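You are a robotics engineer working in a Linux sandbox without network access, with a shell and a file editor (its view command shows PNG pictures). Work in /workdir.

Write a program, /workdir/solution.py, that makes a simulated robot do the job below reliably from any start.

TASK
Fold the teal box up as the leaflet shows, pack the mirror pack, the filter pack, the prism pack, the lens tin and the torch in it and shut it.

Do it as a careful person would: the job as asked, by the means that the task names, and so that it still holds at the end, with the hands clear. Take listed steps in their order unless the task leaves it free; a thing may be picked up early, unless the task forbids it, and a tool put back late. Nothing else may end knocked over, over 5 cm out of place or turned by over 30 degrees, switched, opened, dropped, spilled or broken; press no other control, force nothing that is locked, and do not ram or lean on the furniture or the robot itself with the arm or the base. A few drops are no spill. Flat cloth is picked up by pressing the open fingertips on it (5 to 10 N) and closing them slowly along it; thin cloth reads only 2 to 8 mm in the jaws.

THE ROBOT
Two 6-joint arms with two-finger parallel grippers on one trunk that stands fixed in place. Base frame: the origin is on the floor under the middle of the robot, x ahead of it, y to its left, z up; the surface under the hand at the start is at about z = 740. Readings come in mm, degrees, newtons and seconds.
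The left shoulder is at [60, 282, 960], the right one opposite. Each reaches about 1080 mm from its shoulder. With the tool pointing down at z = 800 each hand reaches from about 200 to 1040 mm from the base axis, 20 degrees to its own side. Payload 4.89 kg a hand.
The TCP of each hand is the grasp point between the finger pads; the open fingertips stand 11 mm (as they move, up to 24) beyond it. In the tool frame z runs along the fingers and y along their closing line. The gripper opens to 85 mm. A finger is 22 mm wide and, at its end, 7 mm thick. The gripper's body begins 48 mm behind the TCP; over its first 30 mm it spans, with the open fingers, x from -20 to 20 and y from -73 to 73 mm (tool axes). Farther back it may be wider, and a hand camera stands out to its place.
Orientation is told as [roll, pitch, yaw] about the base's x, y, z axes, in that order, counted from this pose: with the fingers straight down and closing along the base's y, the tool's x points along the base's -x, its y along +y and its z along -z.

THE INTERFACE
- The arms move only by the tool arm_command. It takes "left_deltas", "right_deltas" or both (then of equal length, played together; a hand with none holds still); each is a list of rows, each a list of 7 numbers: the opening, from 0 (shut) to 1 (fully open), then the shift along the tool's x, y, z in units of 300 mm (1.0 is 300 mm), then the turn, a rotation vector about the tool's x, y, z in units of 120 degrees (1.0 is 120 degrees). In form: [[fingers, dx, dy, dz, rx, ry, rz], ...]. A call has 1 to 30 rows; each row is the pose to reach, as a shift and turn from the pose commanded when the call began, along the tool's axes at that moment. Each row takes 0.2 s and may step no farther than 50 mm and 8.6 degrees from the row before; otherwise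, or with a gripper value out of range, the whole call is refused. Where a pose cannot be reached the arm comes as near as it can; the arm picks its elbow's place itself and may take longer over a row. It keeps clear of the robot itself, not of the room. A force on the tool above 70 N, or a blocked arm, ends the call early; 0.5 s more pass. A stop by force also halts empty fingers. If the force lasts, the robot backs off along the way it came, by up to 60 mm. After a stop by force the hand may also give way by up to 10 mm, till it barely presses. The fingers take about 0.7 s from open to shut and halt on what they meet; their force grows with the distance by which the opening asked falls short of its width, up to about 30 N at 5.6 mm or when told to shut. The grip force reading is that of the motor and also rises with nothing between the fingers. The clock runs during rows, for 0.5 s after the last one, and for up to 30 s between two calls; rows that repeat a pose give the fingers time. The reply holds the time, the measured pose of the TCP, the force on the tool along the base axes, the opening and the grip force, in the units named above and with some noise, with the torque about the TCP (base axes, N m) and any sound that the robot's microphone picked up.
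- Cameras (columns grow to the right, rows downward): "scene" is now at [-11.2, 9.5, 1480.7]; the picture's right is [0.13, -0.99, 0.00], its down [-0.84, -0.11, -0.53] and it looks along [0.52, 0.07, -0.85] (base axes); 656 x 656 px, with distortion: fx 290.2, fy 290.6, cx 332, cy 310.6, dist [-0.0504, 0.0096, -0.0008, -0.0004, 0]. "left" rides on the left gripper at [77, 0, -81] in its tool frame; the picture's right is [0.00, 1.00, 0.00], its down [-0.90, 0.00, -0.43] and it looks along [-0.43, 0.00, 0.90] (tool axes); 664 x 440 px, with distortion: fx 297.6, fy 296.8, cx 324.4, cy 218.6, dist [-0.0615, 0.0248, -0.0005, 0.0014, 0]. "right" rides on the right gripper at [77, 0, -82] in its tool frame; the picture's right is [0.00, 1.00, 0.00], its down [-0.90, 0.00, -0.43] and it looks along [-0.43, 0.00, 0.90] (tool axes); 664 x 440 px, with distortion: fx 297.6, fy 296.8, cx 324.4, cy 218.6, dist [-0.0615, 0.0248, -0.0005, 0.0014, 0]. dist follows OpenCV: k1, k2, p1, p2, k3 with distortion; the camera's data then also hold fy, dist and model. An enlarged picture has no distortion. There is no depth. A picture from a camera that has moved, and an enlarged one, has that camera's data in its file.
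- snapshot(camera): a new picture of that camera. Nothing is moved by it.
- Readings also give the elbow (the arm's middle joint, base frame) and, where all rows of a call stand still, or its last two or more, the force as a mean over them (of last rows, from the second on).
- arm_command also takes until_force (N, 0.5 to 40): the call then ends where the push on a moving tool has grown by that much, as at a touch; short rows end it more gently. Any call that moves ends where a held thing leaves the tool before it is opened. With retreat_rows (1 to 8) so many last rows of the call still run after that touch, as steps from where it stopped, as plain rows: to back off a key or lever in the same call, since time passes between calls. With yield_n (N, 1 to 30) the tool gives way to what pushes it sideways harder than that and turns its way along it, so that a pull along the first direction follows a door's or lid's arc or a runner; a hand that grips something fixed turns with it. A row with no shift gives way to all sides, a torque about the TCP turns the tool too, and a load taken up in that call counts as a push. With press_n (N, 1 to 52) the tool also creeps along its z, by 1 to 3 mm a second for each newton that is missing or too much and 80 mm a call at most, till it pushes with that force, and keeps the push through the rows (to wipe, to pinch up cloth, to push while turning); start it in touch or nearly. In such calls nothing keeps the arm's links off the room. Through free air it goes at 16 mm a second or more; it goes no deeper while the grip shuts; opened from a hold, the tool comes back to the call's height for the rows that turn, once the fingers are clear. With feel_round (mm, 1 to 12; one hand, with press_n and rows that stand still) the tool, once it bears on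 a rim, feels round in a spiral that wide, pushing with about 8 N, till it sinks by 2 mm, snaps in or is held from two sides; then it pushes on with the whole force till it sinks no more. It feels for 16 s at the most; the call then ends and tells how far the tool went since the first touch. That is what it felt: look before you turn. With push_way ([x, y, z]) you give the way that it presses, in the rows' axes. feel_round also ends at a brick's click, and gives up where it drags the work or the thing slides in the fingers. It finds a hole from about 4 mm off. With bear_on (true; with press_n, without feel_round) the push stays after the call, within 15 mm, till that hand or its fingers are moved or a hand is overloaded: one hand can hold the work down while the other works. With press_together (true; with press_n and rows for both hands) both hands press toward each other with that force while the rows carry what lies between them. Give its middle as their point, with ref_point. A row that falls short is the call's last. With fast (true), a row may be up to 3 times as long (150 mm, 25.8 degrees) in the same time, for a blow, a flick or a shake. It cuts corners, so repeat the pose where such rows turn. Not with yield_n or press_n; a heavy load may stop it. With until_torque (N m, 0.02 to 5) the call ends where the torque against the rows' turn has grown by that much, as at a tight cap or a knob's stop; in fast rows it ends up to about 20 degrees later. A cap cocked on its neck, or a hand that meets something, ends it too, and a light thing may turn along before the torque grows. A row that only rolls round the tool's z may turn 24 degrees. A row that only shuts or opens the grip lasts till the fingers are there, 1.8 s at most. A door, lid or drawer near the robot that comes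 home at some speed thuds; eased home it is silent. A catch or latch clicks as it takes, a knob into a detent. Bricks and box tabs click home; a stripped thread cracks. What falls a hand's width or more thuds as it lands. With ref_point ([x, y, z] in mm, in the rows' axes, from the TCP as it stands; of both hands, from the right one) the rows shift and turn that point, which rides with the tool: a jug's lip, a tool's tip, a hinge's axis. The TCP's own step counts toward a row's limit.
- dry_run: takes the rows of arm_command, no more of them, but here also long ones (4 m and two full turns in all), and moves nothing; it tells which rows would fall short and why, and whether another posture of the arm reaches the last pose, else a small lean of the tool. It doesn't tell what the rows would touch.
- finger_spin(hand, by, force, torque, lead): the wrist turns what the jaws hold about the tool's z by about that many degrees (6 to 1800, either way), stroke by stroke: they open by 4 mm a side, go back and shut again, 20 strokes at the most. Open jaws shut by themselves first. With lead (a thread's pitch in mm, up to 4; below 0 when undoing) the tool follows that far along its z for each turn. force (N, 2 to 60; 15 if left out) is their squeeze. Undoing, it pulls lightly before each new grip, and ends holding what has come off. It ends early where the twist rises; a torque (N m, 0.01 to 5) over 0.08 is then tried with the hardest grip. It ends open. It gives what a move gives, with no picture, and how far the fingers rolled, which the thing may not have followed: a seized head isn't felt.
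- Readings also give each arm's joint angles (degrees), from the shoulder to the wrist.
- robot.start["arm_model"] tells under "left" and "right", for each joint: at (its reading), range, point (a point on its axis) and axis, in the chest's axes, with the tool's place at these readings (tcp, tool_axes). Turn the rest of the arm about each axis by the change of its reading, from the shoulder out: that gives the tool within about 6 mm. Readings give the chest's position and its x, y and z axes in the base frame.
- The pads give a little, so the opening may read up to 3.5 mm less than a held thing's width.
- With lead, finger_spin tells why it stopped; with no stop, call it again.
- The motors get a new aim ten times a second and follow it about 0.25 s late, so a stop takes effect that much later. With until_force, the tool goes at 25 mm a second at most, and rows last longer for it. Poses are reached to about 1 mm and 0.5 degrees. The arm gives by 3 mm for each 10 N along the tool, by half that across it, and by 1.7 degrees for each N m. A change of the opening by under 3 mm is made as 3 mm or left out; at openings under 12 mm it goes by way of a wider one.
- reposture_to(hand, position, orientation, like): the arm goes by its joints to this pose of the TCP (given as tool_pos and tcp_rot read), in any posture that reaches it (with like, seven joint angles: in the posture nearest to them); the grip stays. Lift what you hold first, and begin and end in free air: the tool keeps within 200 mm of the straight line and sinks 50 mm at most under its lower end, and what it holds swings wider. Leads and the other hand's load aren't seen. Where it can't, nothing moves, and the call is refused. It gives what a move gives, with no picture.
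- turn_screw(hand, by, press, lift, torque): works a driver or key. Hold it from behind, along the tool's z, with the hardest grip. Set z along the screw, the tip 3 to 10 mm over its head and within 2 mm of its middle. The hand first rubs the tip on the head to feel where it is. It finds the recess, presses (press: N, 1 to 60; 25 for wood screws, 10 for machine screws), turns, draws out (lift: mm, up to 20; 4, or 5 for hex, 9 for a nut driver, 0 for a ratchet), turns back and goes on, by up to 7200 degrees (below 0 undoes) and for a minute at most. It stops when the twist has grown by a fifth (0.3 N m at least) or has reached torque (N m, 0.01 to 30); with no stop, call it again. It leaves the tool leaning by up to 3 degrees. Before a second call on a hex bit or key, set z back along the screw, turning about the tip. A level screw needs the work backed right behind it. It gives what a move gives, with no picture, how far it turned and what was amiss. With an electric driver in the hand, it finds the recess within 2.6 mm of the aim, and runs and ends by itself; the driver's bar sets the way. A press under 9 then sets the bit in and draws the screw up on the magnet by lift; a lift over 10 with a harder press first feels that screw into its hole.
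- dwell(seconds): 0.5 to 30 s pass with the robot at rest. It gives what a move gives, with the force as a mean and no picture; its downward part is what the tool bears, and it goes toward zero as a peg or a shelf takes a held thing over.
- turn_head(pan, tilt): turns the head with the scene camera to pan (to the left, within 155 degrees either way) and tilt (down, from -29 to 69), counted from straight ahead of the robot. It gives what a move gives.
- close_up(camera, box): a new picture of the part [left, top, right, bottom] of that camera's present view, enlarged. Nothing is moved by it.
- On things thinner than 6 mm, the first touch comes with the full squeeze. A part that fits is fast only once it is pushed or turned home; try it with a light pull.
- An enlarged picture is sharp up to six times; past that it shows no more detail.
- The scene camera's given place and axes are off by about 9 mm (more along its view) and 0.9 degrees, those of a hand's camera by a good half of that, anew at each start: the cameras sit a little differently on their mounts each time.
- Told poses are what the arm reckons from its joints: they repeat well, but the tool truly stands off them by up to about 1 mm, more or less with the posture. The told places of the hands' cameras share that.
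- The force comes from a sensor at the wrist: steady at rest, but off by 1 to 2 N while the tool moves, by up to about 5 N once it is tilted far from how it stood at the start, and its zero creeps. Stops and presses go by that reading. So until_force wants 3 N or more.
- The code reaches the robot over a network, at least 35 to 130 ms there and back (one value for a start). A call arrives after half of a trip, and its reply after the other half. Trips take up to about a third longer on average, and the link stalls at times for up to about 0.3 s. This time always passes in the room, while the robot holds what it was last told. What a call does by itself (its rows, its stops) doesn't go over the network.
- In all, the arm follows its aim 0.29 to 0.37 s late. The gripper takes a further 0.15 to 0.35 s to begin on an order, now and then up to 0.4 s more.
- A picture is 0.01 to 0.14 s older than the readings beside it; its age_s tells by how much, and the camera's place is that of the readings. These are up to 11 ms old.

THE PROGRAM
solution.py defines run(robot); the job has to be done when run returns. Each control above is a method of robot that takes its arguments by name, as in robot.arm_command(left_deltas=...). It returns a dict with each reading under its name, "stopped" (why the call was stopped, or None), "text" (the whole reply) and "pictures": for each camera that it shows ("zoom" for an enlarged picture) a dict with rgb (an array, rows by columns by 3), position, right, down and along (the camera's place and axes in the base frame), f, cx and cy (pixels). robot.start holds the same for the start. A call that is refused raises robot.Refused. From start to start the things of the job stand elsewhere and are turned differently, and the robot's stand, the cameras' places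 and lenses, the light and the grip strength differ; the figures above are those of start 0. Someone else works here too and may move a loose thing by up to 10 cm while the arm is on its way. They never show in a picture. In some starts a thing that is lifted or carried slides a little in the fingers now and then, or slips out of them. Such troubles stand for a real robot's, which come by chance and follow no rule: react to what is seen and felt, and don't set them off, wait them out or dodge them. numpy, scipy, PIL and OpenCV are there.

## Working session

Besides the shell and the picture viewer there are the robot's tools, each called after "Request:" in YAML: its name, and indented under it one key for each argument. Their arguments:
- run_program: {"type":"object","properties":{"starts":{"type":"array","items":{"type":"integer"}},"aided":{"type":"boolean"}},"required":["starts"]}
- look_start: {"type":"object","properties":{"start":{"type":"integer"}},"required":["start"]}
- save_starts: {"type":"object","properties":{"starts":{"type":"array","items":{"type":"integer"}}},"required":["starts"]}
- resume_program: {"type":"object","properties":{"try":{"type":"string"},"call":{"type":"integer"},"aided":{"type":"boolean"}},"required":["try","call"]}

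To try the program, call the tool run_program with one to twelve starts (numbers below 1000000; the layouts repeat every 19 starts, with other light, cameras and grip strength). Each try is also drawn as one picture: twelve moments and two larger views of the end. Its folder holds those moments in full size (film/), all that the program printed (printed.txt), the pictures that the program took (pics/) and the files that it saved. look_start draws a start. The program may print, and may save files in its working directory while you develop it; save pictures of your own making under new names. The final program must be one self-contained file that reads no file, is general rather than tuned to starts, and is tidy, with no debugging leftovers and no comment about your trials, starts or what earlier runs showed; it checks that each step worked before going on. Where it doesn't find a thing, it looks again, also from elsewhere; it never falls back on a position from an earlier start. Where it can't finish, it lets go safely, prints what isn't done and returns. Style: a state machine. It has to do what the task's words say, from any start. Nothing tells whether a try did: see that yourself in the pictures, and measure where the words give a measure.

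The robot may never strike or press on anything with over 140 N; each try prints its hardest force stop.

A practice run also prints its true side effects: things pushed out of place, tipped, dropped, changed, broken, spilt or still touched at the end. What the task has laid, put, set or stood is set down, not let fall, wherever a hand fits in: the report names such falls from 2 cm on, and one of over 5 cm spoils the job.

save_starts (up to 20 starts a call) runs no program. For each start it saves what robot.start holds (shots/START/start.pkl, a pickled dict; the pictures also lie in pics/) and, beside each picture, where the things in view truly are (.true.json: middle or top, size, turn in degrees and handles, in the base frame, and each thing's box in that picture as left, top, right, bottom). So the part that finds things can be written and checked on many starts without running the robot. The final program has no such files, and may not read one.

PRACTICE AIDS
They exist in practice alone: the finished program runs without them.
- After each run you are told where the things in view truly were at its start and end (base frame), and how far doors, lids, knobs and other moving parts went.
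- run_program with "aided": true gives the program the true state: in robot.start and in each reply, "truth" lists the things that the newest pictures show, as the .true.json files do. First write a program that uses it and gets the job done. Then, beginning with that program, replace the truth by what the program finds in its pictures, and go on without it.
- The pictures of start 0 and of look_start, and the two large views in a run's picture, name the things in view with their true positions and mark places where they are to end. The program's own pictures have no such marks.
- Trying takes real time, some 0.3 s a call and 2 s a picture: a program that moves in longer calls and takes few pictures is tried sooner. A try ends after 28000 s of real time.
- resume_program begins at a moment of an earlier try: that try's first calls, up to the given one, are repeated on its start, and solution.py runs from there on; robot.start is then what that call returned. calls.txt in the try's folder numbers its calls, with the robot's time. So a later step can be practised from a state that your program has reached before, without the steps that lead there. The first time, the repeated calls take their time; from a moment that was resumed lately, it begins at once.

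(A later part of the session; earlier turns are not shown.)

```bash
cd /workdir && sed -n 1,420p solution.py
```

```text
"""Fold the teal mailer box as its leaflet shows, pack the five goods in it and shut it.

Lengths are in mm, angles in degrees and forces in N.  The box frame has its origin on the
table under the middle of the box's floor: u points to the lid, v to the left and w up.
A hand's pose is that of the end of its shut fingertips.
"""
import itertools
import re
from collections import Counter, namedtuple
from enum import Enum

import cv2
import numpy as np
from scipy.optimize import least_squares
from scipy.spatial.transform import Rotation

TABLE = 740.0
HANDS = ("left", "right")
SIGN = {"left": 1, "right": -1}
OTHER = {"left": "right", "right": "left"}
X, Y, Z = np.eye(3)


# ---------------------------------------------------------------------------- geometry

def vec(*numbers):
    return np.array(numbers, float)


def unit(v):
    return v / np.linalg.norm(v)


def cos_sin(angle):
    return np.cos(np.radians(angle)), np.sin(np.radians(angle))


def wrap(angle, period=360.0):
    return (angle + period / 2) % period - period / 2


def turn(axis, angle):
    """The rotation by an angle about a unit axis."""
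    c, s = cos_sin(angle)
    x, y, z = axis
    return c * np.eye(3) + s * np.array([[0, -z, y], [z, 0, -x], [-y, x, 0]]) + (1 - c) * np.outer(axis, axis)


def rotation_vector(matrix):
    return np.degrees(Rotation.from_matrix(matrix).as_rotvec())


def rotation(vector):
    return Rotation.from_rotvec(np.radians(vector)).as_matrix()


def axes_from(x, z):
    """Tool axes with the fingers along z and the camera's side as near to x as can be."""
    z = unit(z)
    x = unit(x - z * (x @ z))
    return np.column_stack([x, np.cross(z, x), z])


# ---------------------------------------------------------------------------- the box

CARD = 2.8
HALF_LENGTH, HALF_WIDTH = 91.5, 86.5
WALL = 48.1
EAR_HINGE = 88.0
LID_HINGE = HALF_LENGTH + WALL
LID_LENGTH = 172.9
FLAP_HINGE = LID_HINGE + LID_LENGTH
WING_HINGE = 82.0
FRONT_EDGE, FLAP_EDGE = 195.3, 353.5

# A panel of the flat blank: the panel it hangs on, the way from the crease to the free edge,
# its outline (ending on the crease) and the outline's edges that are creases, not cuts.
Panel = namedtuple("Panel", "parent out outline creases")


def blank_panels():
    def across(half):
        return half + [(u, -v) for u, v in reversed(half)]

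    panels = {
        "floor": Panel(None, None, across([(-HALF_LENGTH, HALF_WIDTH), (HALF_LENGTH, HALF_WIDTH)]), (0, 1, 2)),
        "front wall": Panel("floor", -X, across([(-HALF_LENGTH, 88), (-139.3, 88)]), (1,)),
        "wall top": Panel("front wall", -X, across([(-139.3, 84), (-146.3, 84)]), (1,)),
        "inner wall": Panel("wall top", -X, across(
            [(-146.3, 84), (-192.5, 80.5), (-192.5, 67), (-FRONT_EDGE, 64), (-FRONT_EDGE, 32), (-192.5, 29)]), ()),
        "back wall": Panel("floor", X, across([(HALF_LENGTH, 88), (LID_HINGE, 88)]), (1,)),
        "lid": Panel("back wall", X, across([(LID_HINGE, WING_HINGE), (FLAP_HINGE, WING_HINGE)]), (0, 1, 2)),
        "flap": Panel("lid", X, across([(FLAP_HINGE, 78), (FLAP_EDGE, 65)]), ()),
    }
    side = [(-EAR_HINGE, HALF_WIDTH), (-EAR_HINGE, 134.8), (EAR_HINGE, 134.8), (EAR_HINGE, HALF_WIDTH)]
    wing = [(146.5, WING_HINGE), (153, 97), (170, 110.5), (193, 121.8), (292, 121.8), (307, WING_HINGE)]
    for name, s in SIGN.items():
        panels[f"{name} side"] = Panel("floor", s * Y, [(u, s * v) for u, v in side], (0, 2))
        panels[f"{name} wing"] = Panel("lid", s * Y, [(u, s * v) for u, v in wing], ())
        for end, e, tip in (("front", -1, 147.5), ("back", 1, 144.5)):
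            ear = [(EAR_HINGE, 90.5), (tip, 90.5), (tip, 122), (tip - 19, 133), (EAR_HINGE, 133)]
            panels[f"{name} {end} ear"] = Panel(f"{name} side", e * X, [(e * u, s * v) for u, v in ear], ())
    return panels


PANELS = blank_panels()
HINGES = [name for name in PANELS if name != "floor"]
PLACE = ["x", "y", "heading"]


def hangs_on(name, hinge):
    return name is not None and (name == hinge or hangs_on(PANELS[name].parent, hinge))


def contains(outline, points):
    """Which of the points lie in an outline."""
    (u0, v0), (u1, v1) = np.array(outline).T, np.roll(outline, -1, 0).T
    u, v = points[:, :1], points[:, 1:2]
    crossed = ((v0 > v) != (v1 > v)) & (u < u0 + (u1 - u0) * (v - v0) / (v1 - v0 + 1e-9))
    return crossed.sum(1) % 2 == 1


def sample_panels(spacing=7.0):
    """Points along all outlines: their panel, place, tangent and outward way, and whether they are on a cut."""
    rows = []
    for index, panel in enumerate(PANELS.values()):
        corners = np.array([(u, v, 0.0) for u, v in panel.outline])
        for k, (a, b) in enumerate(zip(corners, np.roll(corners, -1, 0))):
            tangent = unit(b - a)
            outward = np.cross(tangent, Z)
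            outward *= -1 if contains(panel.outline, ((a + b) / 2 + outward)[None])[0] else 1
            count = max(1, int(np.linalg.norm(b - a) / spacing))
            cut = k not in panel.creases and k < len(corners) - 1
            rows += [(index, a + (b - a) * (i + 0.5) / count, tangent, outward, cut) for i in range(count)]
    return [np.array(column) for column in zip(*rows)]


EDGE_PANEL, EDGE_POINT, EDGE_TANGENT, EDGE_OUTWARD, EDGE_CUT = sample_panels()


class Box(dict):
    """The box's place on the table and the angle of each crease, from flat."""

    def changed(self, values):
        return Box({**self, **values})

    @property
    def origin(self):
        return vec(self["x"], self["y"], TABLE)

    @property
    def axes(self):
        return turn(Z, self["heading"])

    def to_base(self, points):
        return np.asarray(points, float) @ self.axes.T + self.origin

    def to_box(self, points):
        return (np.asarray(points, float) - self.origin) @ self.axes

    def frames(self):
        """For each panel, the rotation and shift that take its flat middle plane to the base frame."""
        frames = {}
        for name, panel in PANELS.items():
            if panel.parent is None:
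                frames[name] = self.axes, self.origin + Z * CARD / 2
                continue
            axes, shift = frames[panel.parent]
            fold = turn(vec(panel.out[1], -panel.out[0], 0), self[name])
            crease = vec(*panel.outline[0], 0)
            frames[name] = axes @ fold, shift + axes @ (crease - fold @ crease)
        return tuple(np.array(part) for part in zip(*frames.values()))

    def outline_points(self):
        axes, shifts = self.frames()
        return each_times(axes[EDGE_PANEL], EDGE_POINT) + shifts[EDGE_PANEL]


def each_times(matrices, vectors):
    return np.einsum("nij,nj->ni", matrices, vectors)


# ---------------------------------------------------------------------------- seeing the box

class View:
    """A picture with its camera; mount is the correction (shift, turn) of the camera's told pose."""

    def __init__(self, camera, picture, mount=np.zeros(6)):
        self.camera, self.picture = camera, picture
        self.rgb = np.asarray(picture["rgb"], np.float32)
        red, green, blue = cv2.split(cv2.GaussianBlur(self.rgb, (0, 0), 0.8))
        light = red + green + blue + 15
        self.green = 2 * green - red - blue
        self.teal = (((np.minimum(green, blue) - red) / light > 0.075) & (self.green / light > 0.09)
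                     & (blue > 0.72 * green))
        self.wood = (red - blue) / light > 0.11
        self.dark = (light < 190) & ~self.teal
        self.set_mount(mount)

    def set_mount(self, mount):
        told = np.column_stack([self.picture[key] for key in ("right", "down", "along")])
        self.axes = told @ rotation(mount[3:])
        self.position = self.picture["position"] + told @ mount[:3]

    def project(self, points):
        lens = self.picture
        local = (points - self.position) @ self.axes
        x, y = (np.clip(local[..., k] / np.maximum(local[..., 2], 1.0), -1.8, 1.8) for k in (0, 1))
        k1, k2, p1, p2, k3 = lens.get("dist", np.zeros(5))
        r2 = x * x + y * y
        gain = 1 + r2 * (k1 + r2 * (k2 + r2 * k3))
        x, y = (x * gain + 2 * p1 * x * y + p2 * (r2 + 2 * x * x),
                y * gain + 2 * p2 * x * y + p1 * (r2 + 2 * y * y))
        return np.stack([lens["f"] * x + lens["cx"], lens.get("fy", lens["f"]) * y + lens["cy"]], -1)

    def shows(self, pixels, margin=4):
        size = np.array(self.rgb.shape[1::-1])
        return ((pixels > margin) & (pixels < size - 1 - margin)).all(-1)


def sample(image, pixels):
    """An image's values at pixels of any shape; zero outside it."""
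    grid = pixels.reshape(-1, pixels.shape[-2], 2).astype(np.float32)
    values = cv2.remap(np.asarray(image, np.float32), grid, None, cv2.INTER_LINEAR)
    return values.reshape(pixels.shape[:-1] + image.shape[2:])


def search_place(view, box, reach, swing):
    """The place, within a reach and swing of the box's, at which its shape covers most teal and least table."""
    evidence = cv2.GaussianBlur(view.teal.astype(np.float32) - view.wood, (0, 0), 1.0)
    shape = box.to_box(box.outline_points())
    middles = np.array([shape[EDGE_PANEL == k].mean(0) for k in range(len(PANELS))])[EDGE_PANEL]
    shape = (shape + 0.15 * (middles - shape))[::6]
    step, turn_step = max(reach / 16, 8.0), 6.0
    while step > 1:
        offsets = np.arange(-reach, reach + 0.1, step)
        shifts = box.origin + np.array([(x, y, 0) for x in offsets for y in offsets])
        headings = box["heading"] + np.arange(-swing, swing + 0.1, turn_step)
        scores = np.array([sample(evidence, view.project(shifts[:, None] + shape @ turn(Z, h).T)).mean(1)
                           for h in headings])
        best = np.argwhere(scores >= scores.max() - 0.002)
        i, j = best[len(best) // 2]
        box = box.changed({"x": shifts[j, 0], "y": shifts[j, 1], "heading": wrap(headings[i])})
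        reach, swing, step, turn_step = 1.5 * step, 1.5 * turn_step, step / 2, turn_step / 2
    return box, scores.max()


def meets_card(frames, eye, points, own, before):
    """Which rays from the eye through the points meet another panel, up to this far beyond the point."""
    rays = points - eye
    limit = 1 + before / np.linalg.norm(rays, axis=1)
    met = np.zeros(len(points), bool)
    for index, (panel, axes, shift) in enumerate(zip(PANELS.values(), *frames)):
        start, ways = (eye - shift) @ axes, rays @ axes
        reach = -start[2] / np.where(np.abs(ways[:, 2]) < 1e-6, 1e-6, ways[:, 2])
        met |= (own != index) & (reach > 0) & (reach < limit) & contains(panel.outline, start + ways * reach[:, None])
    return met


# Points of panels and where a view shows them; the normals are a pixel long, and longer in close views.
Edges = namedtuple("Edges", "panel flat pixel normal")


def expected_edges(view, box, hinge="floor"):
    """Where the view should show the teal end, on the panels that hang on a hinge."""
    frames = box.frames()
    chosen = np.array([hangs_on(name, hinge) for name in PANELS])[EDGE_PANEL]
    panel, cut = EDGE_PANEL[chosen], EDGE_CUT[chosen]
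    axes = frames[0][panel]
    middle = each_times(axes, EDGE_POINT[chosen]) + frames[1][panel]
    tangent, outward = each_times(axes, EDGE_TANGENT[chosen]), each_times(axes, EDGE_OUTWARD[chosen])
    to_eye = view.position - middle
    facing = (axes[:, :, 2] * to_eye).sum(1) / np.linalg.norm(to_eye, axis=1)
    face = np.sign(facing)[:, None] * CARD / 2
    point = middle + axes[:, :, 2] * face
    pixel = view.project(point)
    along = view.project(point + tangent) - pixel
    length = np.linalg.norm(along, axis=1)
    normal = along[:, ::-1] * (1, -1) / (length[:, None] + 1e-9)
    rim_in_view = (outward * to_eye).sum(1) > 0
    beyond = point + 2.5 * outward - 2 * axes[:, :, 2] * face * rim_in_view[:, None]
    normal *= np.sign((normal * (view.project(beyond) - pixel)).sum(1))[:, None]
    rim = (normal * (view.project(middle - axes[:, :, 2] * face) - pixel)).sum(1)
    normal *= np.maximum(1, 300 / np.linalg.norm(to_eye, axis=1))[:, None]
    behind_finger = sample(view.dark, pixel[:, None] - normal[:, None] * vec(3, 6)[:, None]).min(1) > 0.5
    keep = (view.shows(pixel) & ~behind_finger & (length > 0.25) & (np.abs(facing) > 0.15)
            & ~meets_card(frames, view.position, point, panel, -0.5)
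            & (cut & (rim > 1.0) | ~meets_card(frames, view.position, beyond, panel, 1000.0))
            & (cut | ~rim_in_view))
    return Edges(panel[keep], (EDGE_POINT[chosen] + Z * face)[keep], pixel[keep], normal[keep])


def find_edges(view, edges, reach):
    """For each expected edge, how far along its normal the teal ends, and how clearly (0 to 1)."""
    if not len(edges.pixel):
        return np.zeros(0), np.zeros(0)
    steps = np.arange(-reach - 2, reach + 2.1, 0.5)
    lines = edges.pixel[:, None] + edges.normal[:, None] * steps[:, None]
    tangent = edges.normal[:, None, ::-1] * (1, -1)
    profile = np.mean([sample(view.green, lines + k * tangent) for k in (-1.5, 0, 1.5)], 0)
    drop = profile[:, :-4] - profile[:, 4:]
    inside = sample(view.teal, lines[:, :-8])
    clarity = np.clip(2.5 * drop[:, 2:-2] / (np.abs(profile[:, :-8]) + 15), 0, None) * inside
    peak = (drop[:, 2:-2] >= drop[:, 1:-3]) & (drop[:, 2:-2] > drop[:, 3:-1])
    offsets = steps[4:-4]
    merit = peak * np.minimum(clarity, 1) * (1 - 0.4 * (offsets / reach) ** 2)
    rows, best = np.arange(len(lines)), merit.argmax(1)
    before, at, after = (drop[rows, best + 2 + k] for k in (-1, 0, 1))
    fine = np.clip(0.25 * (after - before) / np.maximum(2 * at - before - after, 1e-3), -0.25, 0.25)
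    return offsets[best] + fine, np.clip((merit[rows, best] - 0.2) / 0.5, 0, 1)


def agreement(views, box, hinge="floor", reach=2.0):
    """How clearly each expected edge of what hangs on a hinge is there."""
    return np.concatenate([find_edges(view, expected_edges(view, box, hinge), reach)[1] for view in views])


def stray_teal(view, box):
    """How many teal pixels lie outside the box's shape."""
    covered = np.zeros(view.teal.shape, np.uint8)
    pixels = view.project(box.outline_points()).astype(np.int32)
    for index in range(len(PANELS)):
        cv2.fillConvexPoly(covered, cv2.convexHull(pixels[EDGE_PANEL == index]), 1)
    return (view.teal & (cv2.dilate(covered, np.ones((9, 9))) == 0)).sum()


def best_match(views, boxes, hinge="floor", reach=2.0):
    """Of several boxes, the one that has most of its edges in the views and leaves least teal unexplained."""
    return max(boxes, key=lambda box: (agreement(views, box, hinge, reach) - 0.4).sum()
               - sum(stray_teal(view, box) for view in views) / 100)


def fit(views, box, hinges=(), mounts=None, reaches=(16, 10, 6, 4, 2, 2)):
    """Fit the box's place and these creases to the edges in the views; given mounts are fitted too, in place."""
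    names = PLACE + list(hinges)
    cameras = sorted({view.camera for view in views}) if mounts is not None else []
    first = np.array([box[name] for name in names] + [0.0] * 6 * len(cameras))
    spread = np.array([100.0] * 3 + [8.0] * len(hinges) + ([6.0] * 3 + [0.6] * 3) * len(cameras))
    values = np.concatenate([first[:len(names)]] + [mounts[camera] for camera in cameras])

    def apply(values):
        for camera, mount in zip(cameras, values[len(names):].reshape(-1, 6)):
            mounts[camera] = mount
        for view in views if cameras else ():
            view.set_mount(mounts[view.camera])
        return box.changed(dict(zip(names, values)))

    def positions(values, found):
        axes, shifts = apply(values).frames()
        pixels = np.vstack([view.project(each_times(axes[edges.panel], edges.flat) + shifts[edges.panel])
                            for view, edges in zip(views, found)])
        normals = np.vstack([edges.normal for edges in found])
        return (pixels * normals).sum(1) / (normals ** 2).sum(1)

    for reach in reaches:
        found = [expected_edges(view, apply(values)) for view in views]
        offset, clarity = (np.concatenate(part) for part in
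                           zip(*(find_edges(view, edges, reach) for view, edges in zip(views, found))))
        now = positions(values, found)
        slopes = np.column_stack([(positions(values + 0.05 * e, found) - now) / 0.05 for e in np.eye(len(values))])
        step = np.zeros(len(values))
        for scale in (reach, reach / 2, reach / 4, reach / 4):
            weight = clarity / (1 + ((offset - slopes @ step) / scale) ** 2)
            step = np.linalg.solve((slopes.T * weight) @ slopes + np.diag(spread ** -2.0),
                                   (slopes.T * weight) @ offset + (first - values) / spread ** 2)
        values = values + step
    return apply(values)


def measure(views, box, expected):
    """The box as the views show it, where these creases were just to be bent to the expected angles."""
    hinges = list(expected)
    box = best_match(views, [fit(views, guess, hinges) for guess in (box.changed(expected), box)])
    for hinge in hinges:
        if (agreement(views, box, hinge) - 0.6).sum() < 0:
            guess = best_match(views, [box.changed({hinge: angle}) for angle in range(-20, 115, 3)], hinge, 4.0)
            box = best_match(views, [box, fit(views, guess, hinges, reaches=(6, 4, 2))])
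    return box


def obstructed(views, points):
    """Which points of the table are in some view, and in none of them bare wood or card."""
    shown, bare = False, False
    for view in views:
        pixels = view.project(points)
        shown |= view.shows(pixels) & (sample(view.dark, pixels) < 0.5)
        bare |= sample(cv2.blur(np.float32(view.wood | view.teal), (5, 5)), pixels) > 0.5
    return shown & ~bare


# ---------------------------------------------------------------------------- seeing the goods

TRAY = TABLE + 4

# A good's size, its colour (hue, spread of hue, least saturation; none for the tin) and its spot in the box.
Good = namedtuple("Good", "length width height colour spot")
GOODS = {
    "mirror pack": Good(55, 40, 18, (218, 17, 0.30), (52, 35)),
    "filter pack": Good(50, 36, 17, (53, 10, 0.35), (-43, 37)),
    "prism pack": Good(56, 26, 22, (135, 22, 0.20), (4, -4)),
    "lens tin": Good(46, 46, 19, None, (55, -33)),
    "torch": Good(62, 26, 18, (358, 14, 0.30), (-39, -40)),
}

# The middle of the face that a good rests on, the heading of its length and the good as it lies.
Sighting = namedtuple("Sighting", "middle heading good")
WAYS = np.column_stack(cos_sin(np.arange(0, 360, 10)))


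def find_good(view, good, near, reach):
    """Where a good is, on the level and within reach of a point; None where the view doesn't show it."""
    on_its_side = good._replace(width=good.height, height=good.width)
    for good in (good, on_its_side) if good.colour else (good,):
        steps = np.arange(-reach - good.length, reach + good.length + 1.0)
        grid = np.stack(np.broadcast_arrays(near[0] + steps, near[1] + steps[:, None], near[2] + good.height), -1)
        picture = cv2.cvtColor(sample(view.rgb, view.project(grid)) / 255, cv2.COLOR_RGB2HSV)
        found = find_pack(picture, good, view.position - grid[0, 0]) if good.colour else find_tin(picture, good)
        if found:
            return Sighting(grid[0, 0] + vec(found[0], found[1], -good.height), found[2], good)
    return None
```

Request:
run_program:
  starts: [200,201,202,203,204,205,206,207,208,209,210,211]
  aided: false

```text
start 200: the program ran to its end; ended at 1307 s after 576 calls; force stops 0; side effects: none; picture: runs/064_start200/film.png
truly, at the start (base frame, mm): teal box middle [405.0, 253.0, 741.0], turned -77.0 degrees; mirror pack middle [489.0, 39.0, 753.0], turned -89.0 degrees; teal box inside top [407.0, 253.0, 743.0], turned -77.0 degrees; filter pack middle [489.0, -51.0, 752.0], turned -89.0 degrees; prism pack middle [404.0, 38.0, 755.0], turned -89.0 degrees; lens tin middle [404.0, -52.0, 753.0], turned -89.0 degrees; torch middle [319.0, -8.0, 753.0], turned -89.0 degrees; teal box left back ear middle [492.0, 386.0, 741.0], turned to 0.0 degrees (shut 90.0, open 0.0); teal box left side middle [380.0, 361.0, 741.0], turned to 0.0 degrees (shut 90.0, open 0.0); teal box back wall middle [518.0, 279.0, 741.0], turned to -0.0 degrees (shut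 90.0, open 0.0); blue cloth middle [661.0, -309.0, 766.0], its own corners [[783.0, -305.0, 745.0], [675.0, -345.0, 745.0], [540.0, -335.0, 764.0], [673.0, -315.0, 792.0]], 20% lying open; teal box left lid wing middle [606.0, 403.0, 741.0], turned to 0.0 degrees (shut 90.0, open 0.0); cream goods tray middle [404.0, -7.0, 746.0], turned -89.0 degrees; teal box lid middle [625.0, 304.0, 741.0], turned to 0.0 degrees (shut 90.0, open 0.0); grey tray middle [685.0, -335.0, 752.0], turned 180.0 degrees; teal box left front ear middle [266.0, 334.0, 741.0], turned to -0.0 degrees (shut 90.0, open 0.0)
truly, at the end (base frame, mm): teal box middle [438.0, 292.0, 741.0], turned -88.0 degrees; teal box inside top [439.0, 292.0, 743.0], turned -88.0 degrees; cream goods tray middle [404.0, -7.0, 746.0], turned -89.0 degrees; teal box left lid wing middle [439.0, 375.0, 770.0], turned to 87.7 degrees (shut 90.0, open 0.0); teal box left side middle [435.0, 379.0, 766.0], turned to 89.5 degrees (shut 90.0, open 0.0); teal box lid middle [444.0, 292.0, 789.0], turned to 91.7 degrees (shut 90.0, open 0.0); teal box right side middle [440.0, 205.0, 766.0], turned to 89.5 degrees (shut 90.0, open 0.0); teal box right lid wing middle [443.0, 209.0, 770.0], turned to 87.7 degrees (shut 90.0, open 0.0); teal box wall top middle [349.0, 290.0, 789.0], turned to 92.6 degrees (shut 90.0, open 0.0); teal box back wall middle [530.0, 294.0, 766.0], turned to 88.5 degrees (shut 90.0, open 0.0); teal box lid flap middle [357.0, 290.0, 769.0], turned to 88.2 degrees (shut 90.0, open 0.0); teal box inner wall middle [353.0, 290.0, 766.0], turned to 86.5 degrees (shut 90.0, open 0.0); teal box front wall middle [346.0, 290.0, 766.0], turned to 89.4 degrees (shut 90.0, open 0.0); orange t-shirt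 middle [695.0, 755.0, 746.0], its own corners (two of the hem, then the upper outer ends) [[861.0, 879.0, 742.0], [529.0, 879.0, 742.0], [626.0, 776.0, 745.0], [764.0, 771.0, 745.0]], the middle of its top edge [695.0, 855.0, 746.0], 49% lying open; blue cloth middle [661.0, -309.0, 766.0], its own corners [[783.0, -305.0, 745.0], [675.0, -345.0, 745.0], [540.0, -335.0, 764.0], [673.0, -315.0, 792.0]], 20% lying open; grey tray middle [685.0, -335.0, 752.0], turned 180.0 degrees
truly, parts that move: teal box left back ear turns from 90 (shut) to 0 (open) degrees: 0 at the start, -30.5 to 147.7 on the way, 89.5 at the end; teal box left side turns from 90 (shut) to 0 (open) degrees: 0 at the start, 0 to 147.3 on the way, 89.5 at the end; teal box back wall turns from 90 (shut) to 0 (open) degrees: -0 at the start, -0.2 to 90.5 on the way, 88.5 at the end; teal box left lid wing turns from 90 (shut) to 0 (open) degrees: 0 at the start, 0 to 128.2 on the way, 87.7 at the end; teal box lid turns from 90 (shut) to 0 (open) degrees: 0 at the start, -0.2 to 91.7 on the way, 91.7 at the end; teal box left front ear turns from 90 (shut) to 0 (open) degrees: -0 at the start, -30.5 to 135.7 on the way, 89.6 at the end; teal box right side turns from 90 (shut) to 0 (open) degrees: 0 at the start, 0 to 146.5 on the way, 89.5 at the end; teal box right front ear turns from 90 (shut) to 0 (open) degrees: -0 at the start, -27.9 to 137.3 on the way, 89.6 at the end
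pack_good: the filter pack is not in the fingers
The box is packed and shut.

start 201: the program ran to its end; ended at 1314 s after 596 calls; force stops 0; side effects: none; picture: runs/064_start201/film.png
truly, at the start (base frame, mm): teal box middle [548.0, 189.0, 741.0], turned -24.0 degrees; mirror pack middle [521.0, -119.0, 753.0], turned -83.0 degrees; teal box inside top [549.0, 191.0, 743.0], turned -24.0 degrees; filter pack middle [532.0, -208.0, 752.0], turned -83.0 degrees; prism pack middle [437.0, -128.0, 755.0], turned -83.0 degrees; lens tin middle [447.0, -218.0, 753.0], turned -83.0 degrees; torch middle [357.0, -183.0, 753.0], turned -83.0 degrees; blue cloth middle [661.0, -409.0, 766.0], its own corners [[783.0, -405.0, 745.0], [675.0, -445.0, 745.0], [540.0, -435.0, 764.0], [673.0, -415.0, 792.0]], 20% lying open; teal box back wall middle [596.0, 295.0, 741.0], turned to -0.0 degrees (shut 90.0, open 0.0); teal box left back ear middle [495.0, 340.0, 741.0], turned to 0.0 degrees (shut 90.0, open 0.0); teal box left side middle [447.0, 235.0, 741.0], turned to 0.0 degrees (shut 90.0, open 0.0); grey tray middle [685.0, -435.0, 752.0], turned 180.0 degrees; teal box right back ear middle [696.0, 249.0, 741.0], turned to 0.0 degrees (shut 90.0, open 0.0); teal box right side middle [649.0, 144.0, 741.0], turned to 0.0 degrees (shut 90.0, open 0.0); teal box lid middle [641.0, 396.0, 741.0], turned to 0.0 degrees (shut 90.0, open 0.0); teal box front wall middle [501.0, 84.0, 741.0], turned to -0.0 degrees (shut 90.0, open 0.0)
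truly, at the end (base frame, mm): teal box middle [445.0, 293.0, 741.0], turned -90.0 degrees; teal box inside top [446.0, 293.0, 743.0], turned -90.0 degrees; cream goods tray middle [442.0, -173.0, 746.0], turned -83.0 degrees; teal box left lid wing middle [448.0, 376.0, 771.0], turned to 87.7 degrees (shut 90.0, open 0.0); teal box left side middle [444.0, 380.0, 766.0], turned to 89.5 degrees (shut 90.0, open 0.0); teal box lid middle [451.0, 293.0, 790.0], turned to 91.6 degrees (shut 90.0, open 0.0); teal box right side middle [445.0, 206.0, 766.0], turned to 89.2 degrees (shut 90.0, open 0.0); teal box right lid wing middle [448.0, 211.0, 771.0], turned to 87.6 degrees (shut 90.0, open 0.0); orange t-shirt middle [695.0, 655.0, 746.0], its own corners (two of the hem, then the upper outer ends) [[861.0, 779.0, 742.0], [529.0, 779.0, 742.0], [627.0, 676.0, 745.0], [764.0, 671.0, 745.0]], the middle of its top edge [695.0, 755.0, 746.0], 49% lying open; teal box wall top middle [356.0, 293.0, 790.0], turned to 88.5 degrees (shut 90.0, open 0.0); teal box lid flap middle [364.0, 293.0, 770.0], turned to 88.1 degrees (shut 90.0, open 0.0); teal box back wall middle [537.0, 293.0, 766.0], turned to 88.3 degrees (shut 90.0, open 0.0); teal box inner wall middle [360.0, 293.0, 766.0], turned to 90.6 degrees (shut 90.0, open 0.0); teal box front wall middle [353.0, 293.0, 766.0], turned to 89.4 degrees (shut 90.0, open 0.0)
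truly, parts that move: teal box back wall turns from 90 (shut) to 0 (open) degrees: -0 at the start, -0.6 to 90 on the way, 88.3 at the end; teal box left back ear turns from 90 (shut) to 0 (open) degrees: 0 at the start, -26 to 144.3 on the way, 89.5 at the end; teal box left side turns from 90 (shut) to 0 (open) degrees: 0 at the start, 0 to 145.4 on the way, 89.5 at the end; teal box right back ear turns from 90 (shut) to 0 (open) degrees: 0 at the start, -24.1 to 146.3 on the way, 89.5 at the end; teal box right side turns from 90 (shut) to 0 (open) degrees: 0 at the start, 0 to 144.8 on the way, 89.2 at the end; teal box lid turns from 90 (shut) to 0 (open) degrees: 0 at the start, -0.2 to 91.6 on the way, 91.6 at the end; teal box front wall turns from 90 (shut) to 0 (open) degrees: -0 at the start, -0 to 91.4 on the way, 89.4 at the end; teal box inner wall turns from 90 (shut) to 0 (open) degrees: 0 at the start, 0 to 108.7 on the way, 90.6 at the end
pack_good: the fingers don't get round the mirror pack
The box is packed and shut.

start 202: the program ran to its end; ended at 1191 s after 532 calls; force stops 0; side effects: none; picture: runs/064_start202/film.png
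truly, at the start (base frame, mm): teal box middle [447.0, 220.0, 741.0], turned -58.0 degrees; mirror pack middle [396.0, -66.0, 753.0], turned -1.0 degrees; teal box inside top [448.0, 221.0, 743.0], turned -58.0 degrees; filter pack middle [486.0, -67.0, 752.0], turned -1.0 degrees; prism pack middle [395.0, -151.0, 755.0], turned -1.0 degrees; lens tin middle [485.0, -152.0, 753.0], turned -1.0 degrees; torch middle [439.0, -237.0, 753.0], turned -1.0 degrees; teal box right side middle [505.0, 126.0, 741.0], turned to 0.0 degrees (shut 90.0, open 0.0); teal box right back ear middle [603.0, 188.0, 741.0], turned to 0.0 degrees (shut 90.0, open 0.0); teal box back wall middle [545.0, 282.0, 741.0], turned to -0.0 degrees (shut 90.0, open 0.0); teal box right front ear middle [406.0, 65.0, 741.0], turned to -0.0 degrees (shut 90.0, open 0.0); teal box right lid wing middle [695.0, 256.0, 741.0], turned to 0.0 degrees (shut 90.0, open 0.0); teal box front wall middle [349.0, 159.0, 741.0], turned to -0.0 degrees (shut 90.0, open 0.0); teal box lid middle [639.0, 340.0, 741.0], turned to 0.0 degrees (shut 90.0, open 0.0); teal box left side middle [388.0, 314.0, 741.0], turned to 0.0 degrees (shut 90.0, open 0.0); teal box left back ear middle [486.0, 375.0, 741.0], turned to 0.0 degrees (shut 90.0, open 0.0)
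truly, at the end (base frame, mm): teal box middle [440.0, 295.0, 741.0], turned -89.0 degrees; teal box inside top [441.0, 295.0, 743.0], turned -89.0 degrees; cream goods tray middle [440.0, -152.0, 746.0], turned -1.0 degrees; teal box left lid wing middle [441.0, 378.0, 771.0], turned to 87.8 degrees (shut 90.0, open 0.0); teal box left side middle [439.0, 382.0, 766.0], turned to 89.6 degrees (shut 90.0, open 0.0); teal box lid middle [445.0, 295.0, 790.0], turned to 90.5 degrees (shut 90.0, open 0.0); teal box right side middle [440.0, 208.0, 766.0], turned to 89.5 degrees (shut 90.0, open 0.0); teal box right lid wing middle [442.0, 212.0, 771.0], turned to 87.7 degrees (shut 90.0, open 0.0); teal box wall top middle [351.0, 294.0, 789.0], turned to 92.7 degrees (shut 90.0, open 0.0); teal box back wall middle [531.0, 296.0, 766.0], turned to 89.5 degrees (shut 90.0, open 0.0); teal box lid flap middle [358.0, 294.0, 770.0], turned to 89.5 degrees (shut 90.0, open 0.0); teal box inner wall middle [355.0, 294.0, 766.0], turned to 86.4 degrees (shut 90.0, open 0.0); teal box front wall middle [348.0, 294.0, 766.0], turned to 89.4 degrees (shut 90.0, open 0.0); orange t-shirt middle [745.0, 705.0, 746.0], its own corners (two of the hem, then the upper outer ends) [[911.0, 829.0, 742.0], [579.0, 829.0, 742.0], [676.0, 726.0, 745.0], [814.0, 721.0, 745.0]], the middle of its top edge [745.0, 805.0, 746.0], 49% lying open; blue cloth middle [711.0, -359.0, 766.0], its own corners [[833.0, -355.0, 745.0], [725.0, -395.0, 745.0], [590.0, -385.0, 764.0], [723.0, -365.0, 792.0]], 20% lying open
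truly, parts that move: teal box right side turns from 90 (shut) to 0 (open) degrees: 0 at the start, 0 to 146.4 on the way, 89.5 at the end; teal box right back ear turns from 90 (shut) to 0 (open) degrees: 0 at the start, -27.9 to 145.9 on the way, 89.5 at the end; teal box back wall turns from 90 (shut) to 0 (open) degrees: -0 at the start, -0.2 to 90.4 on the way, 89.5 at the end; teal box right front ear turns from 90 (shut) to 0 (open) degrees: -0 at the start, -27.9 to 136 on the way, 89.6 at the end; teal box right lid wing turns from 90 (shut) to 0 (open) degrees: 0 at the start, 0 to 126.6 on the way, 87.7 at the end; teal box front wall turns from 90 (shut) to 0 (open) degrees: -0 at the start, -0 to 91.1 on the way, 89.4 at the end; teal box lid turns from 90 (shut) to 0 (open) degrees: 0 at the start, -0.2 to 90.5 on the way, 90.5 at the end; teal box left side turns from 90 (shut) to 0 (open) degrees: 0 at the start, 0 to 147.2 on the way, 89.6 at the end
The box is packed and shut.

start 203: the program ran to its end; ended at 1193 s after 532 calls; force stops 0; side effects: none; picture: runs/064_start203/film.png
truly, at the start (base frame, mm): teal box middle [478.0, 216.0, 741.0], turned -101.0 degrees; mirror pack middle [574.0, -78.0, 753.0], turned -88.0 degrees; teal box inside top [480.0, 215.0, 743.0], turned -101.0 degrees; filter pack middle [577.0, -168.0, 752.0], turned -88.0 degrees; prism pack middle [489.0, -80.0, 755.0], turned -88.0 degrees; lens tin middle [492.0, -170.0, 753.0], turned -88.0 degrees; torch middle [405.0, -128.0, 753.0], turned -88.0 degrees; teal box left back ear middle [613.0, 301.0, 741.0], turned to 0.0 degrees (shut 90.0, open 0.0); teal box left lid wing middle [723.0, 269.0, 741.0], turned to 0.0 degrees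 (shut 90.0, open 0.0); teal box back wall middle [591.0, 193.0, 741.0], turned to -0.0 degrees (shut 90.0, open 0.0); teal box lid middle [700.0, 171.0, 741.0], turned to 0.0 degrees (shut 90.0, open 0.0); blue cloth middle [711.0, -359.0, 766.0], its own corners [[833.0, -355.0, 745.0], [725.0, -395.0, 745.0], [590.0, -385.0, 764.0], [723.0, -365.0, 792.0]], 20% lying open; teal box left side middle [500.0, 324.0, 741.0], turned to 0.0 degrees (shut 90.0, open 0.0); grey tray middle [735.0, -385.0, 752.0], turned 180.0 degrees; teal box lid flap middle [804.0, 150.0, 741.0], turned to 0.0 degrees (shut 90.0, open 0.0); teal box right lid wing middle [683.0, 71.0, 741.0], turned to 0.0 degrees (shut 90.0, open 0.0)
truly, at the end (base frame, mm): teal box middle [437.0, 295.0, 741.0], turned -90.0 degrees; teal box inside top [439.0, 295.0, 743.0], turned -90.0 degrees; cream goods tray middle [490.0, -125.0, 746.0], turned -88.0 degrees; teal box left lid wing middle [439.0, 377.0, 771.0], turned to 87.7 degrees (shut 90.0, open 0.0); teal box left side middle [437.0, 381.0, 766.0], turned to 89.5 degrees (shut 90.0, open 0.0); teal box lid middle [443.0, 295.0, 789.0], turned to 90.9 degrees (shut 90.0, open 0.0); teal box right side middle [437.0, 208.0, 766.0], turned to 89.4 degrees (shut 90.0, open 0.0); teal box right lid wing middle [440.0, 212.0, 771.0], turned to 87.7 degrees (shut 90.0, open 0.0); teal box wall top middle [348.0, 294.0, 789.0], turned to 92.3 degrees (shut 90.0, open 0.0); teal box back wall middle [529.0, 295.0, 766.0], turned to 89.1 degrees (shut 90.0, open 0.0); teal box lid flap middle [356.0, 294.0, 770.0], turned to 89.0 degrees (shut 90.0, open 0.0); teal box inner wall middle [352.0, 294.0, 766.0], turned to 86.8 degrees (shut 90.0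, open 0.0); teal box front wall middle [345.0, 294.0, 766.0], turned to 89.4 degrees (shut 90.0, open 0.0); orange t-shirt middle [745.0, 705.0, 746.0], its own corners (two of the hem, then the upper outer ends) [[911.0, 829.0, 742.0], [579.0, 829.0, 742.0], [676.0, 726.0, 745.0], [814.0, 721.0, 745.0]], the middle of its top edge [745.0, 805.0, 746.0], 49% lying open; blue cloth middle [711.0, -359.0, 766.0], its own corners [[833.0, -355.0, 745.0], [725.0, -395.0, 745.0], [590.0, -385.0, 764.0], [723.0, -365.0, 792.0]], 20% lying open
truly, parts that move: teal box left back ear turns from 90 (shut) to 0 (open) degrees: 0 at the start, -29 to 143.5 on the way, 89.5 at the end; teal box left lid wing turns from 90 (shut) to 0 (open) degrees: 0 at the start, 0 to 128.2 on the way, 87.7 at the end; teal box back wall turns from 90 (shut) to 0 (open) degrees: -0 at the start, -0.3 to 90.5 on the way, 89.1 at the end; teal box lid turns from 90 (shut) to 0 (open) degrees: 0 at the start, -0.2 to 90.9 on the way, 90.9 at the end; teal box left side turns from 90 (shut) to 0 (open) degrees: 0 at the start, 0 to 147 on the way, 89.5 at the end; teal box lid flap turns from 90 (shut) to 0 (open) degrees: 0 at the start, 0 to 123.2 on the way, 89 at the end; teal box right lid wing turns from 90 (shut) to 0 (open) degrees: 0 at the start, 0 to 126.1 on the way, 87.7 at the end; teal box right side turns from 90 (shut) to 0 (open) degrees: 0 at the start, 0 to 146.3 on the way, 89.4 at the end
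The box is packed and shut.

start 204: the program ran to its end; ended at 1236 s after 540 calls; force stops 0; side effects: none; picture: runs/064_start204/film.png
truly, at the start (base frame, mm): teal box middle [530.0, 247.0, 741.0], turned -122.0 degrees; mirror pack middle [443.0, -186.0, 753.0], turned 178.0 degrees; teal box inside top [531.0, 246.0, 743.0], turned -122.0 degrees; filter pack middle [353.0, -184.0, 752.0], turned 178.0 degrees; prism pack middle [446.0, -101.0, 755.0], turned 178.0 degrees; lens tin middle [356.0, -99.0, 753.0], turned 178.0 degrees; torch middle [404.0, -15.0, 753.0], turned 178.0 degrees; teal box left back ear middle [686.0, 280.0, 741.0], turned to 0.0 degrees (shut 90.0, open 0.0); teal box left side middle [588.0, 341.0, 741.0], turned to 0.0 degrees (shut 90.0, open 0.0); teal box left lid wing middle [778.0, 211.0, 741.0], turned to 0.0 degrees (shut 90.0, open 0.0); teal box back wall middle [628.0, 186.0, 741.0], turned to -0.0 degrees (shut 90.0, open 0.0); teal box lid middle [722.0, 127.0, 741.0], turned to 0.0 degrees (shut 90.0, open 0.0); blue cloth middle [661.0, -359.0, 766.0], its own corners [[783.0, -355.0, 745.0], [675.0, -395.0, 745.0], [540.0, -385.0, 764.0], [673.0, -365.0, 792.0]], 20% lying open; teal box left front ear middle [488.0, 403.0, 741.0], turned to -0.0 degrees (shut 90.0, open 0.0); grey tray middle [685.0, -385.0, 752.0], turned 180.0 degrees; teal box right back ear middle [569.0, 92.0, 741.0], turned to 0.0 degrees (shut 90.0, open 0.0)
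truly, at the end (base frame, mm): teal box middle [436.0, 293.0, 741.0], turned -90.0 degrees; teal box inside top [438.0, 293.0, 743.0], turned -90.0 degrees; cream goods tray middle [401.0, -100.0, 746.0], turned 178.0 degrees; teal box left lid wing middle [439.0, 376.0, 771.0], turned to 87.7 degrees (shut 90.0, open 0.0); teal box left side middle [437.0, 380.0, 766.0], turned to 89.5 degrees (shut 90.0, open 0.0); teal box lid middle [442.0, 293.0, 789.0], turned to 90.9 degrees (shut 90.0, open 0.0); teal box right side middle [436.0, 206.0, 766.0], turned to 89.2 degrees (shut 90.0, open 0.0); teal box right lid wing middle [438.0, 211.0, 771.0], turned to 87.7 degrees (shut 90.0, open 0.0); teal box wall top middle [348.0, 294.0, 790.0], turned to 90.2 degrees (shut 90.0, open 0.0); teal box back wall middle [528.0, 293.0, 766.0], turned to 89.3 degrees (shut 90.0, open 0.0); teal box lid flap middle [355.0, 294.0, 769.0], turned to 89.2 degrees (shut 90.0, open 0.0); teal box inner wall middle [352.0, 294.0, 766.0], turned to 89.0 degrees (shut 90.0, open 0.0); teal box front wall middle [345.0, 294.0, 766.0], turned to 89.4 degrees (shut 90.0, open 0.0); orange t-shirt middle [695.0, 705.0, 746.0], its own corners (two of the hem, then the upper outer ends) [[861.0, 829.0, 742.0], [529.0, 829.0, 742.0], [626.0, 726.0, 745.0], [764.0, 721.0, 745.0]], the middle of its top edge [695.0, 805.0, 746.0], 49% lying open; blue cloth middle [661.0, -359.0, 766.0], its own corners [[783.0, -355.0, 745.0], [675.0, -395.0, 745.0], [540.0, -385.0, 764.0], [673.0, -365.0, 792.0]], 20% lying open
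truly, parts that move: teal box left back ear turns from 90 (shut) to 0 (open) degrees: 0 at the start, -27.9 to 145.1 on the way, 89.5 at the end; teal box left side turns from 90 (shut) to 0 (open) degrees: 0 at the start, 0 to 146.7 on the way, 89.5 at the end; teal box left lid wing turns from 90 (shut) to 0 (open) degrees: 0 at the start, 0 to 128.4 on the way, 87.7 at the end; teal box back wall turns from 90 (shut) to 0 (open) degrees: -0 at the start, -0.3 to 90.5 on the way, 89.3 at the end; teal box lid turns from 90 (shut) to 0 (open) degrees: 0 at the start, -0.2 to 90.9 on the way, 90.9 at the end; teal box left front ear turns from 90 (shut) to 0 (open) degrees: -0 at the start, -28 to 135.9 on the way, 89.6 at the end; teal box right back ear turns from 90 (shut) to 0 (open) degrees: 0 at the start, -24.9 to 146.5 on the way, 89.5 at the end; teal box right side turns from 90 (shut) to 0 (open) degrees: 0 at the start, 0 to 145.1 on the way, 89.2 at the end
The box is packed and shut.

start 205: the program ran to its end; ended at 1285 s after 574 calls; force stops 0; side effects: none; picture: runs/064_start205/film.png
truly, at the start (base frame, mm): teal box middle [436.0, 217.0, 741.0], turned -85.0 degrees; mirror pack middle [479.0, -84.0, 753.0], turned -94.0 degrees; teal box inside top [438.0, 217.0, 743.0], turned -85.0 degrees; filter pack middle [473.0, -174.0, 752.0], turned -94.0 degrees; prism pack middle [394.0, -79.0, 755.0], turned -94.0 degrees; lens tin middle [388.0, -168.0, 753.0], turned -94.0 degrees; torch middle [306.0, -118.0, 753.0], turned -94.0 degrees; teal box lid middle [662.0, 235.0, 741.0], turned to 0.0 degrees (shut 90.0, open 0.0); teal box back wall middle [552.0, 226.0, 741.0], turned to -0.0 degrees (shut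 90.0, open 0.0); teal box right lid wing middle [673.0, 135.0, 741.0], turned to 0.0 degrees (shut 90.0, open 0.0); blue cloth middle [611.0, -359.0, 766.0], its own corners [[733.0, -355.0, 745.0], [625.0, -395.0, 745.0], [490.0, -385.0, 764.0], [623.0, -365.0, 792.0]], 20% lying open; teal box right back ear middle [560.0, 116.0, 741.0], turned to 0.0 degrees (shut 90.0, open 0.0); teal box left lid wing middle [657.0, 336.0, 741.0], turned to 0.0 degrees (shut 90.0, open 0.0); teal box left back ear middle [542.0, 336.0, 741.0], turned to 0.0 degrees (shut 90.0, open 0.0); teal box lid flap middle [768.0, 244.0, 741.0], turned to 0.0 degrees (shut 90.0, open 0.0); grey tray middle [635.0, -385.0, 752.0], turned 180.0 degrees
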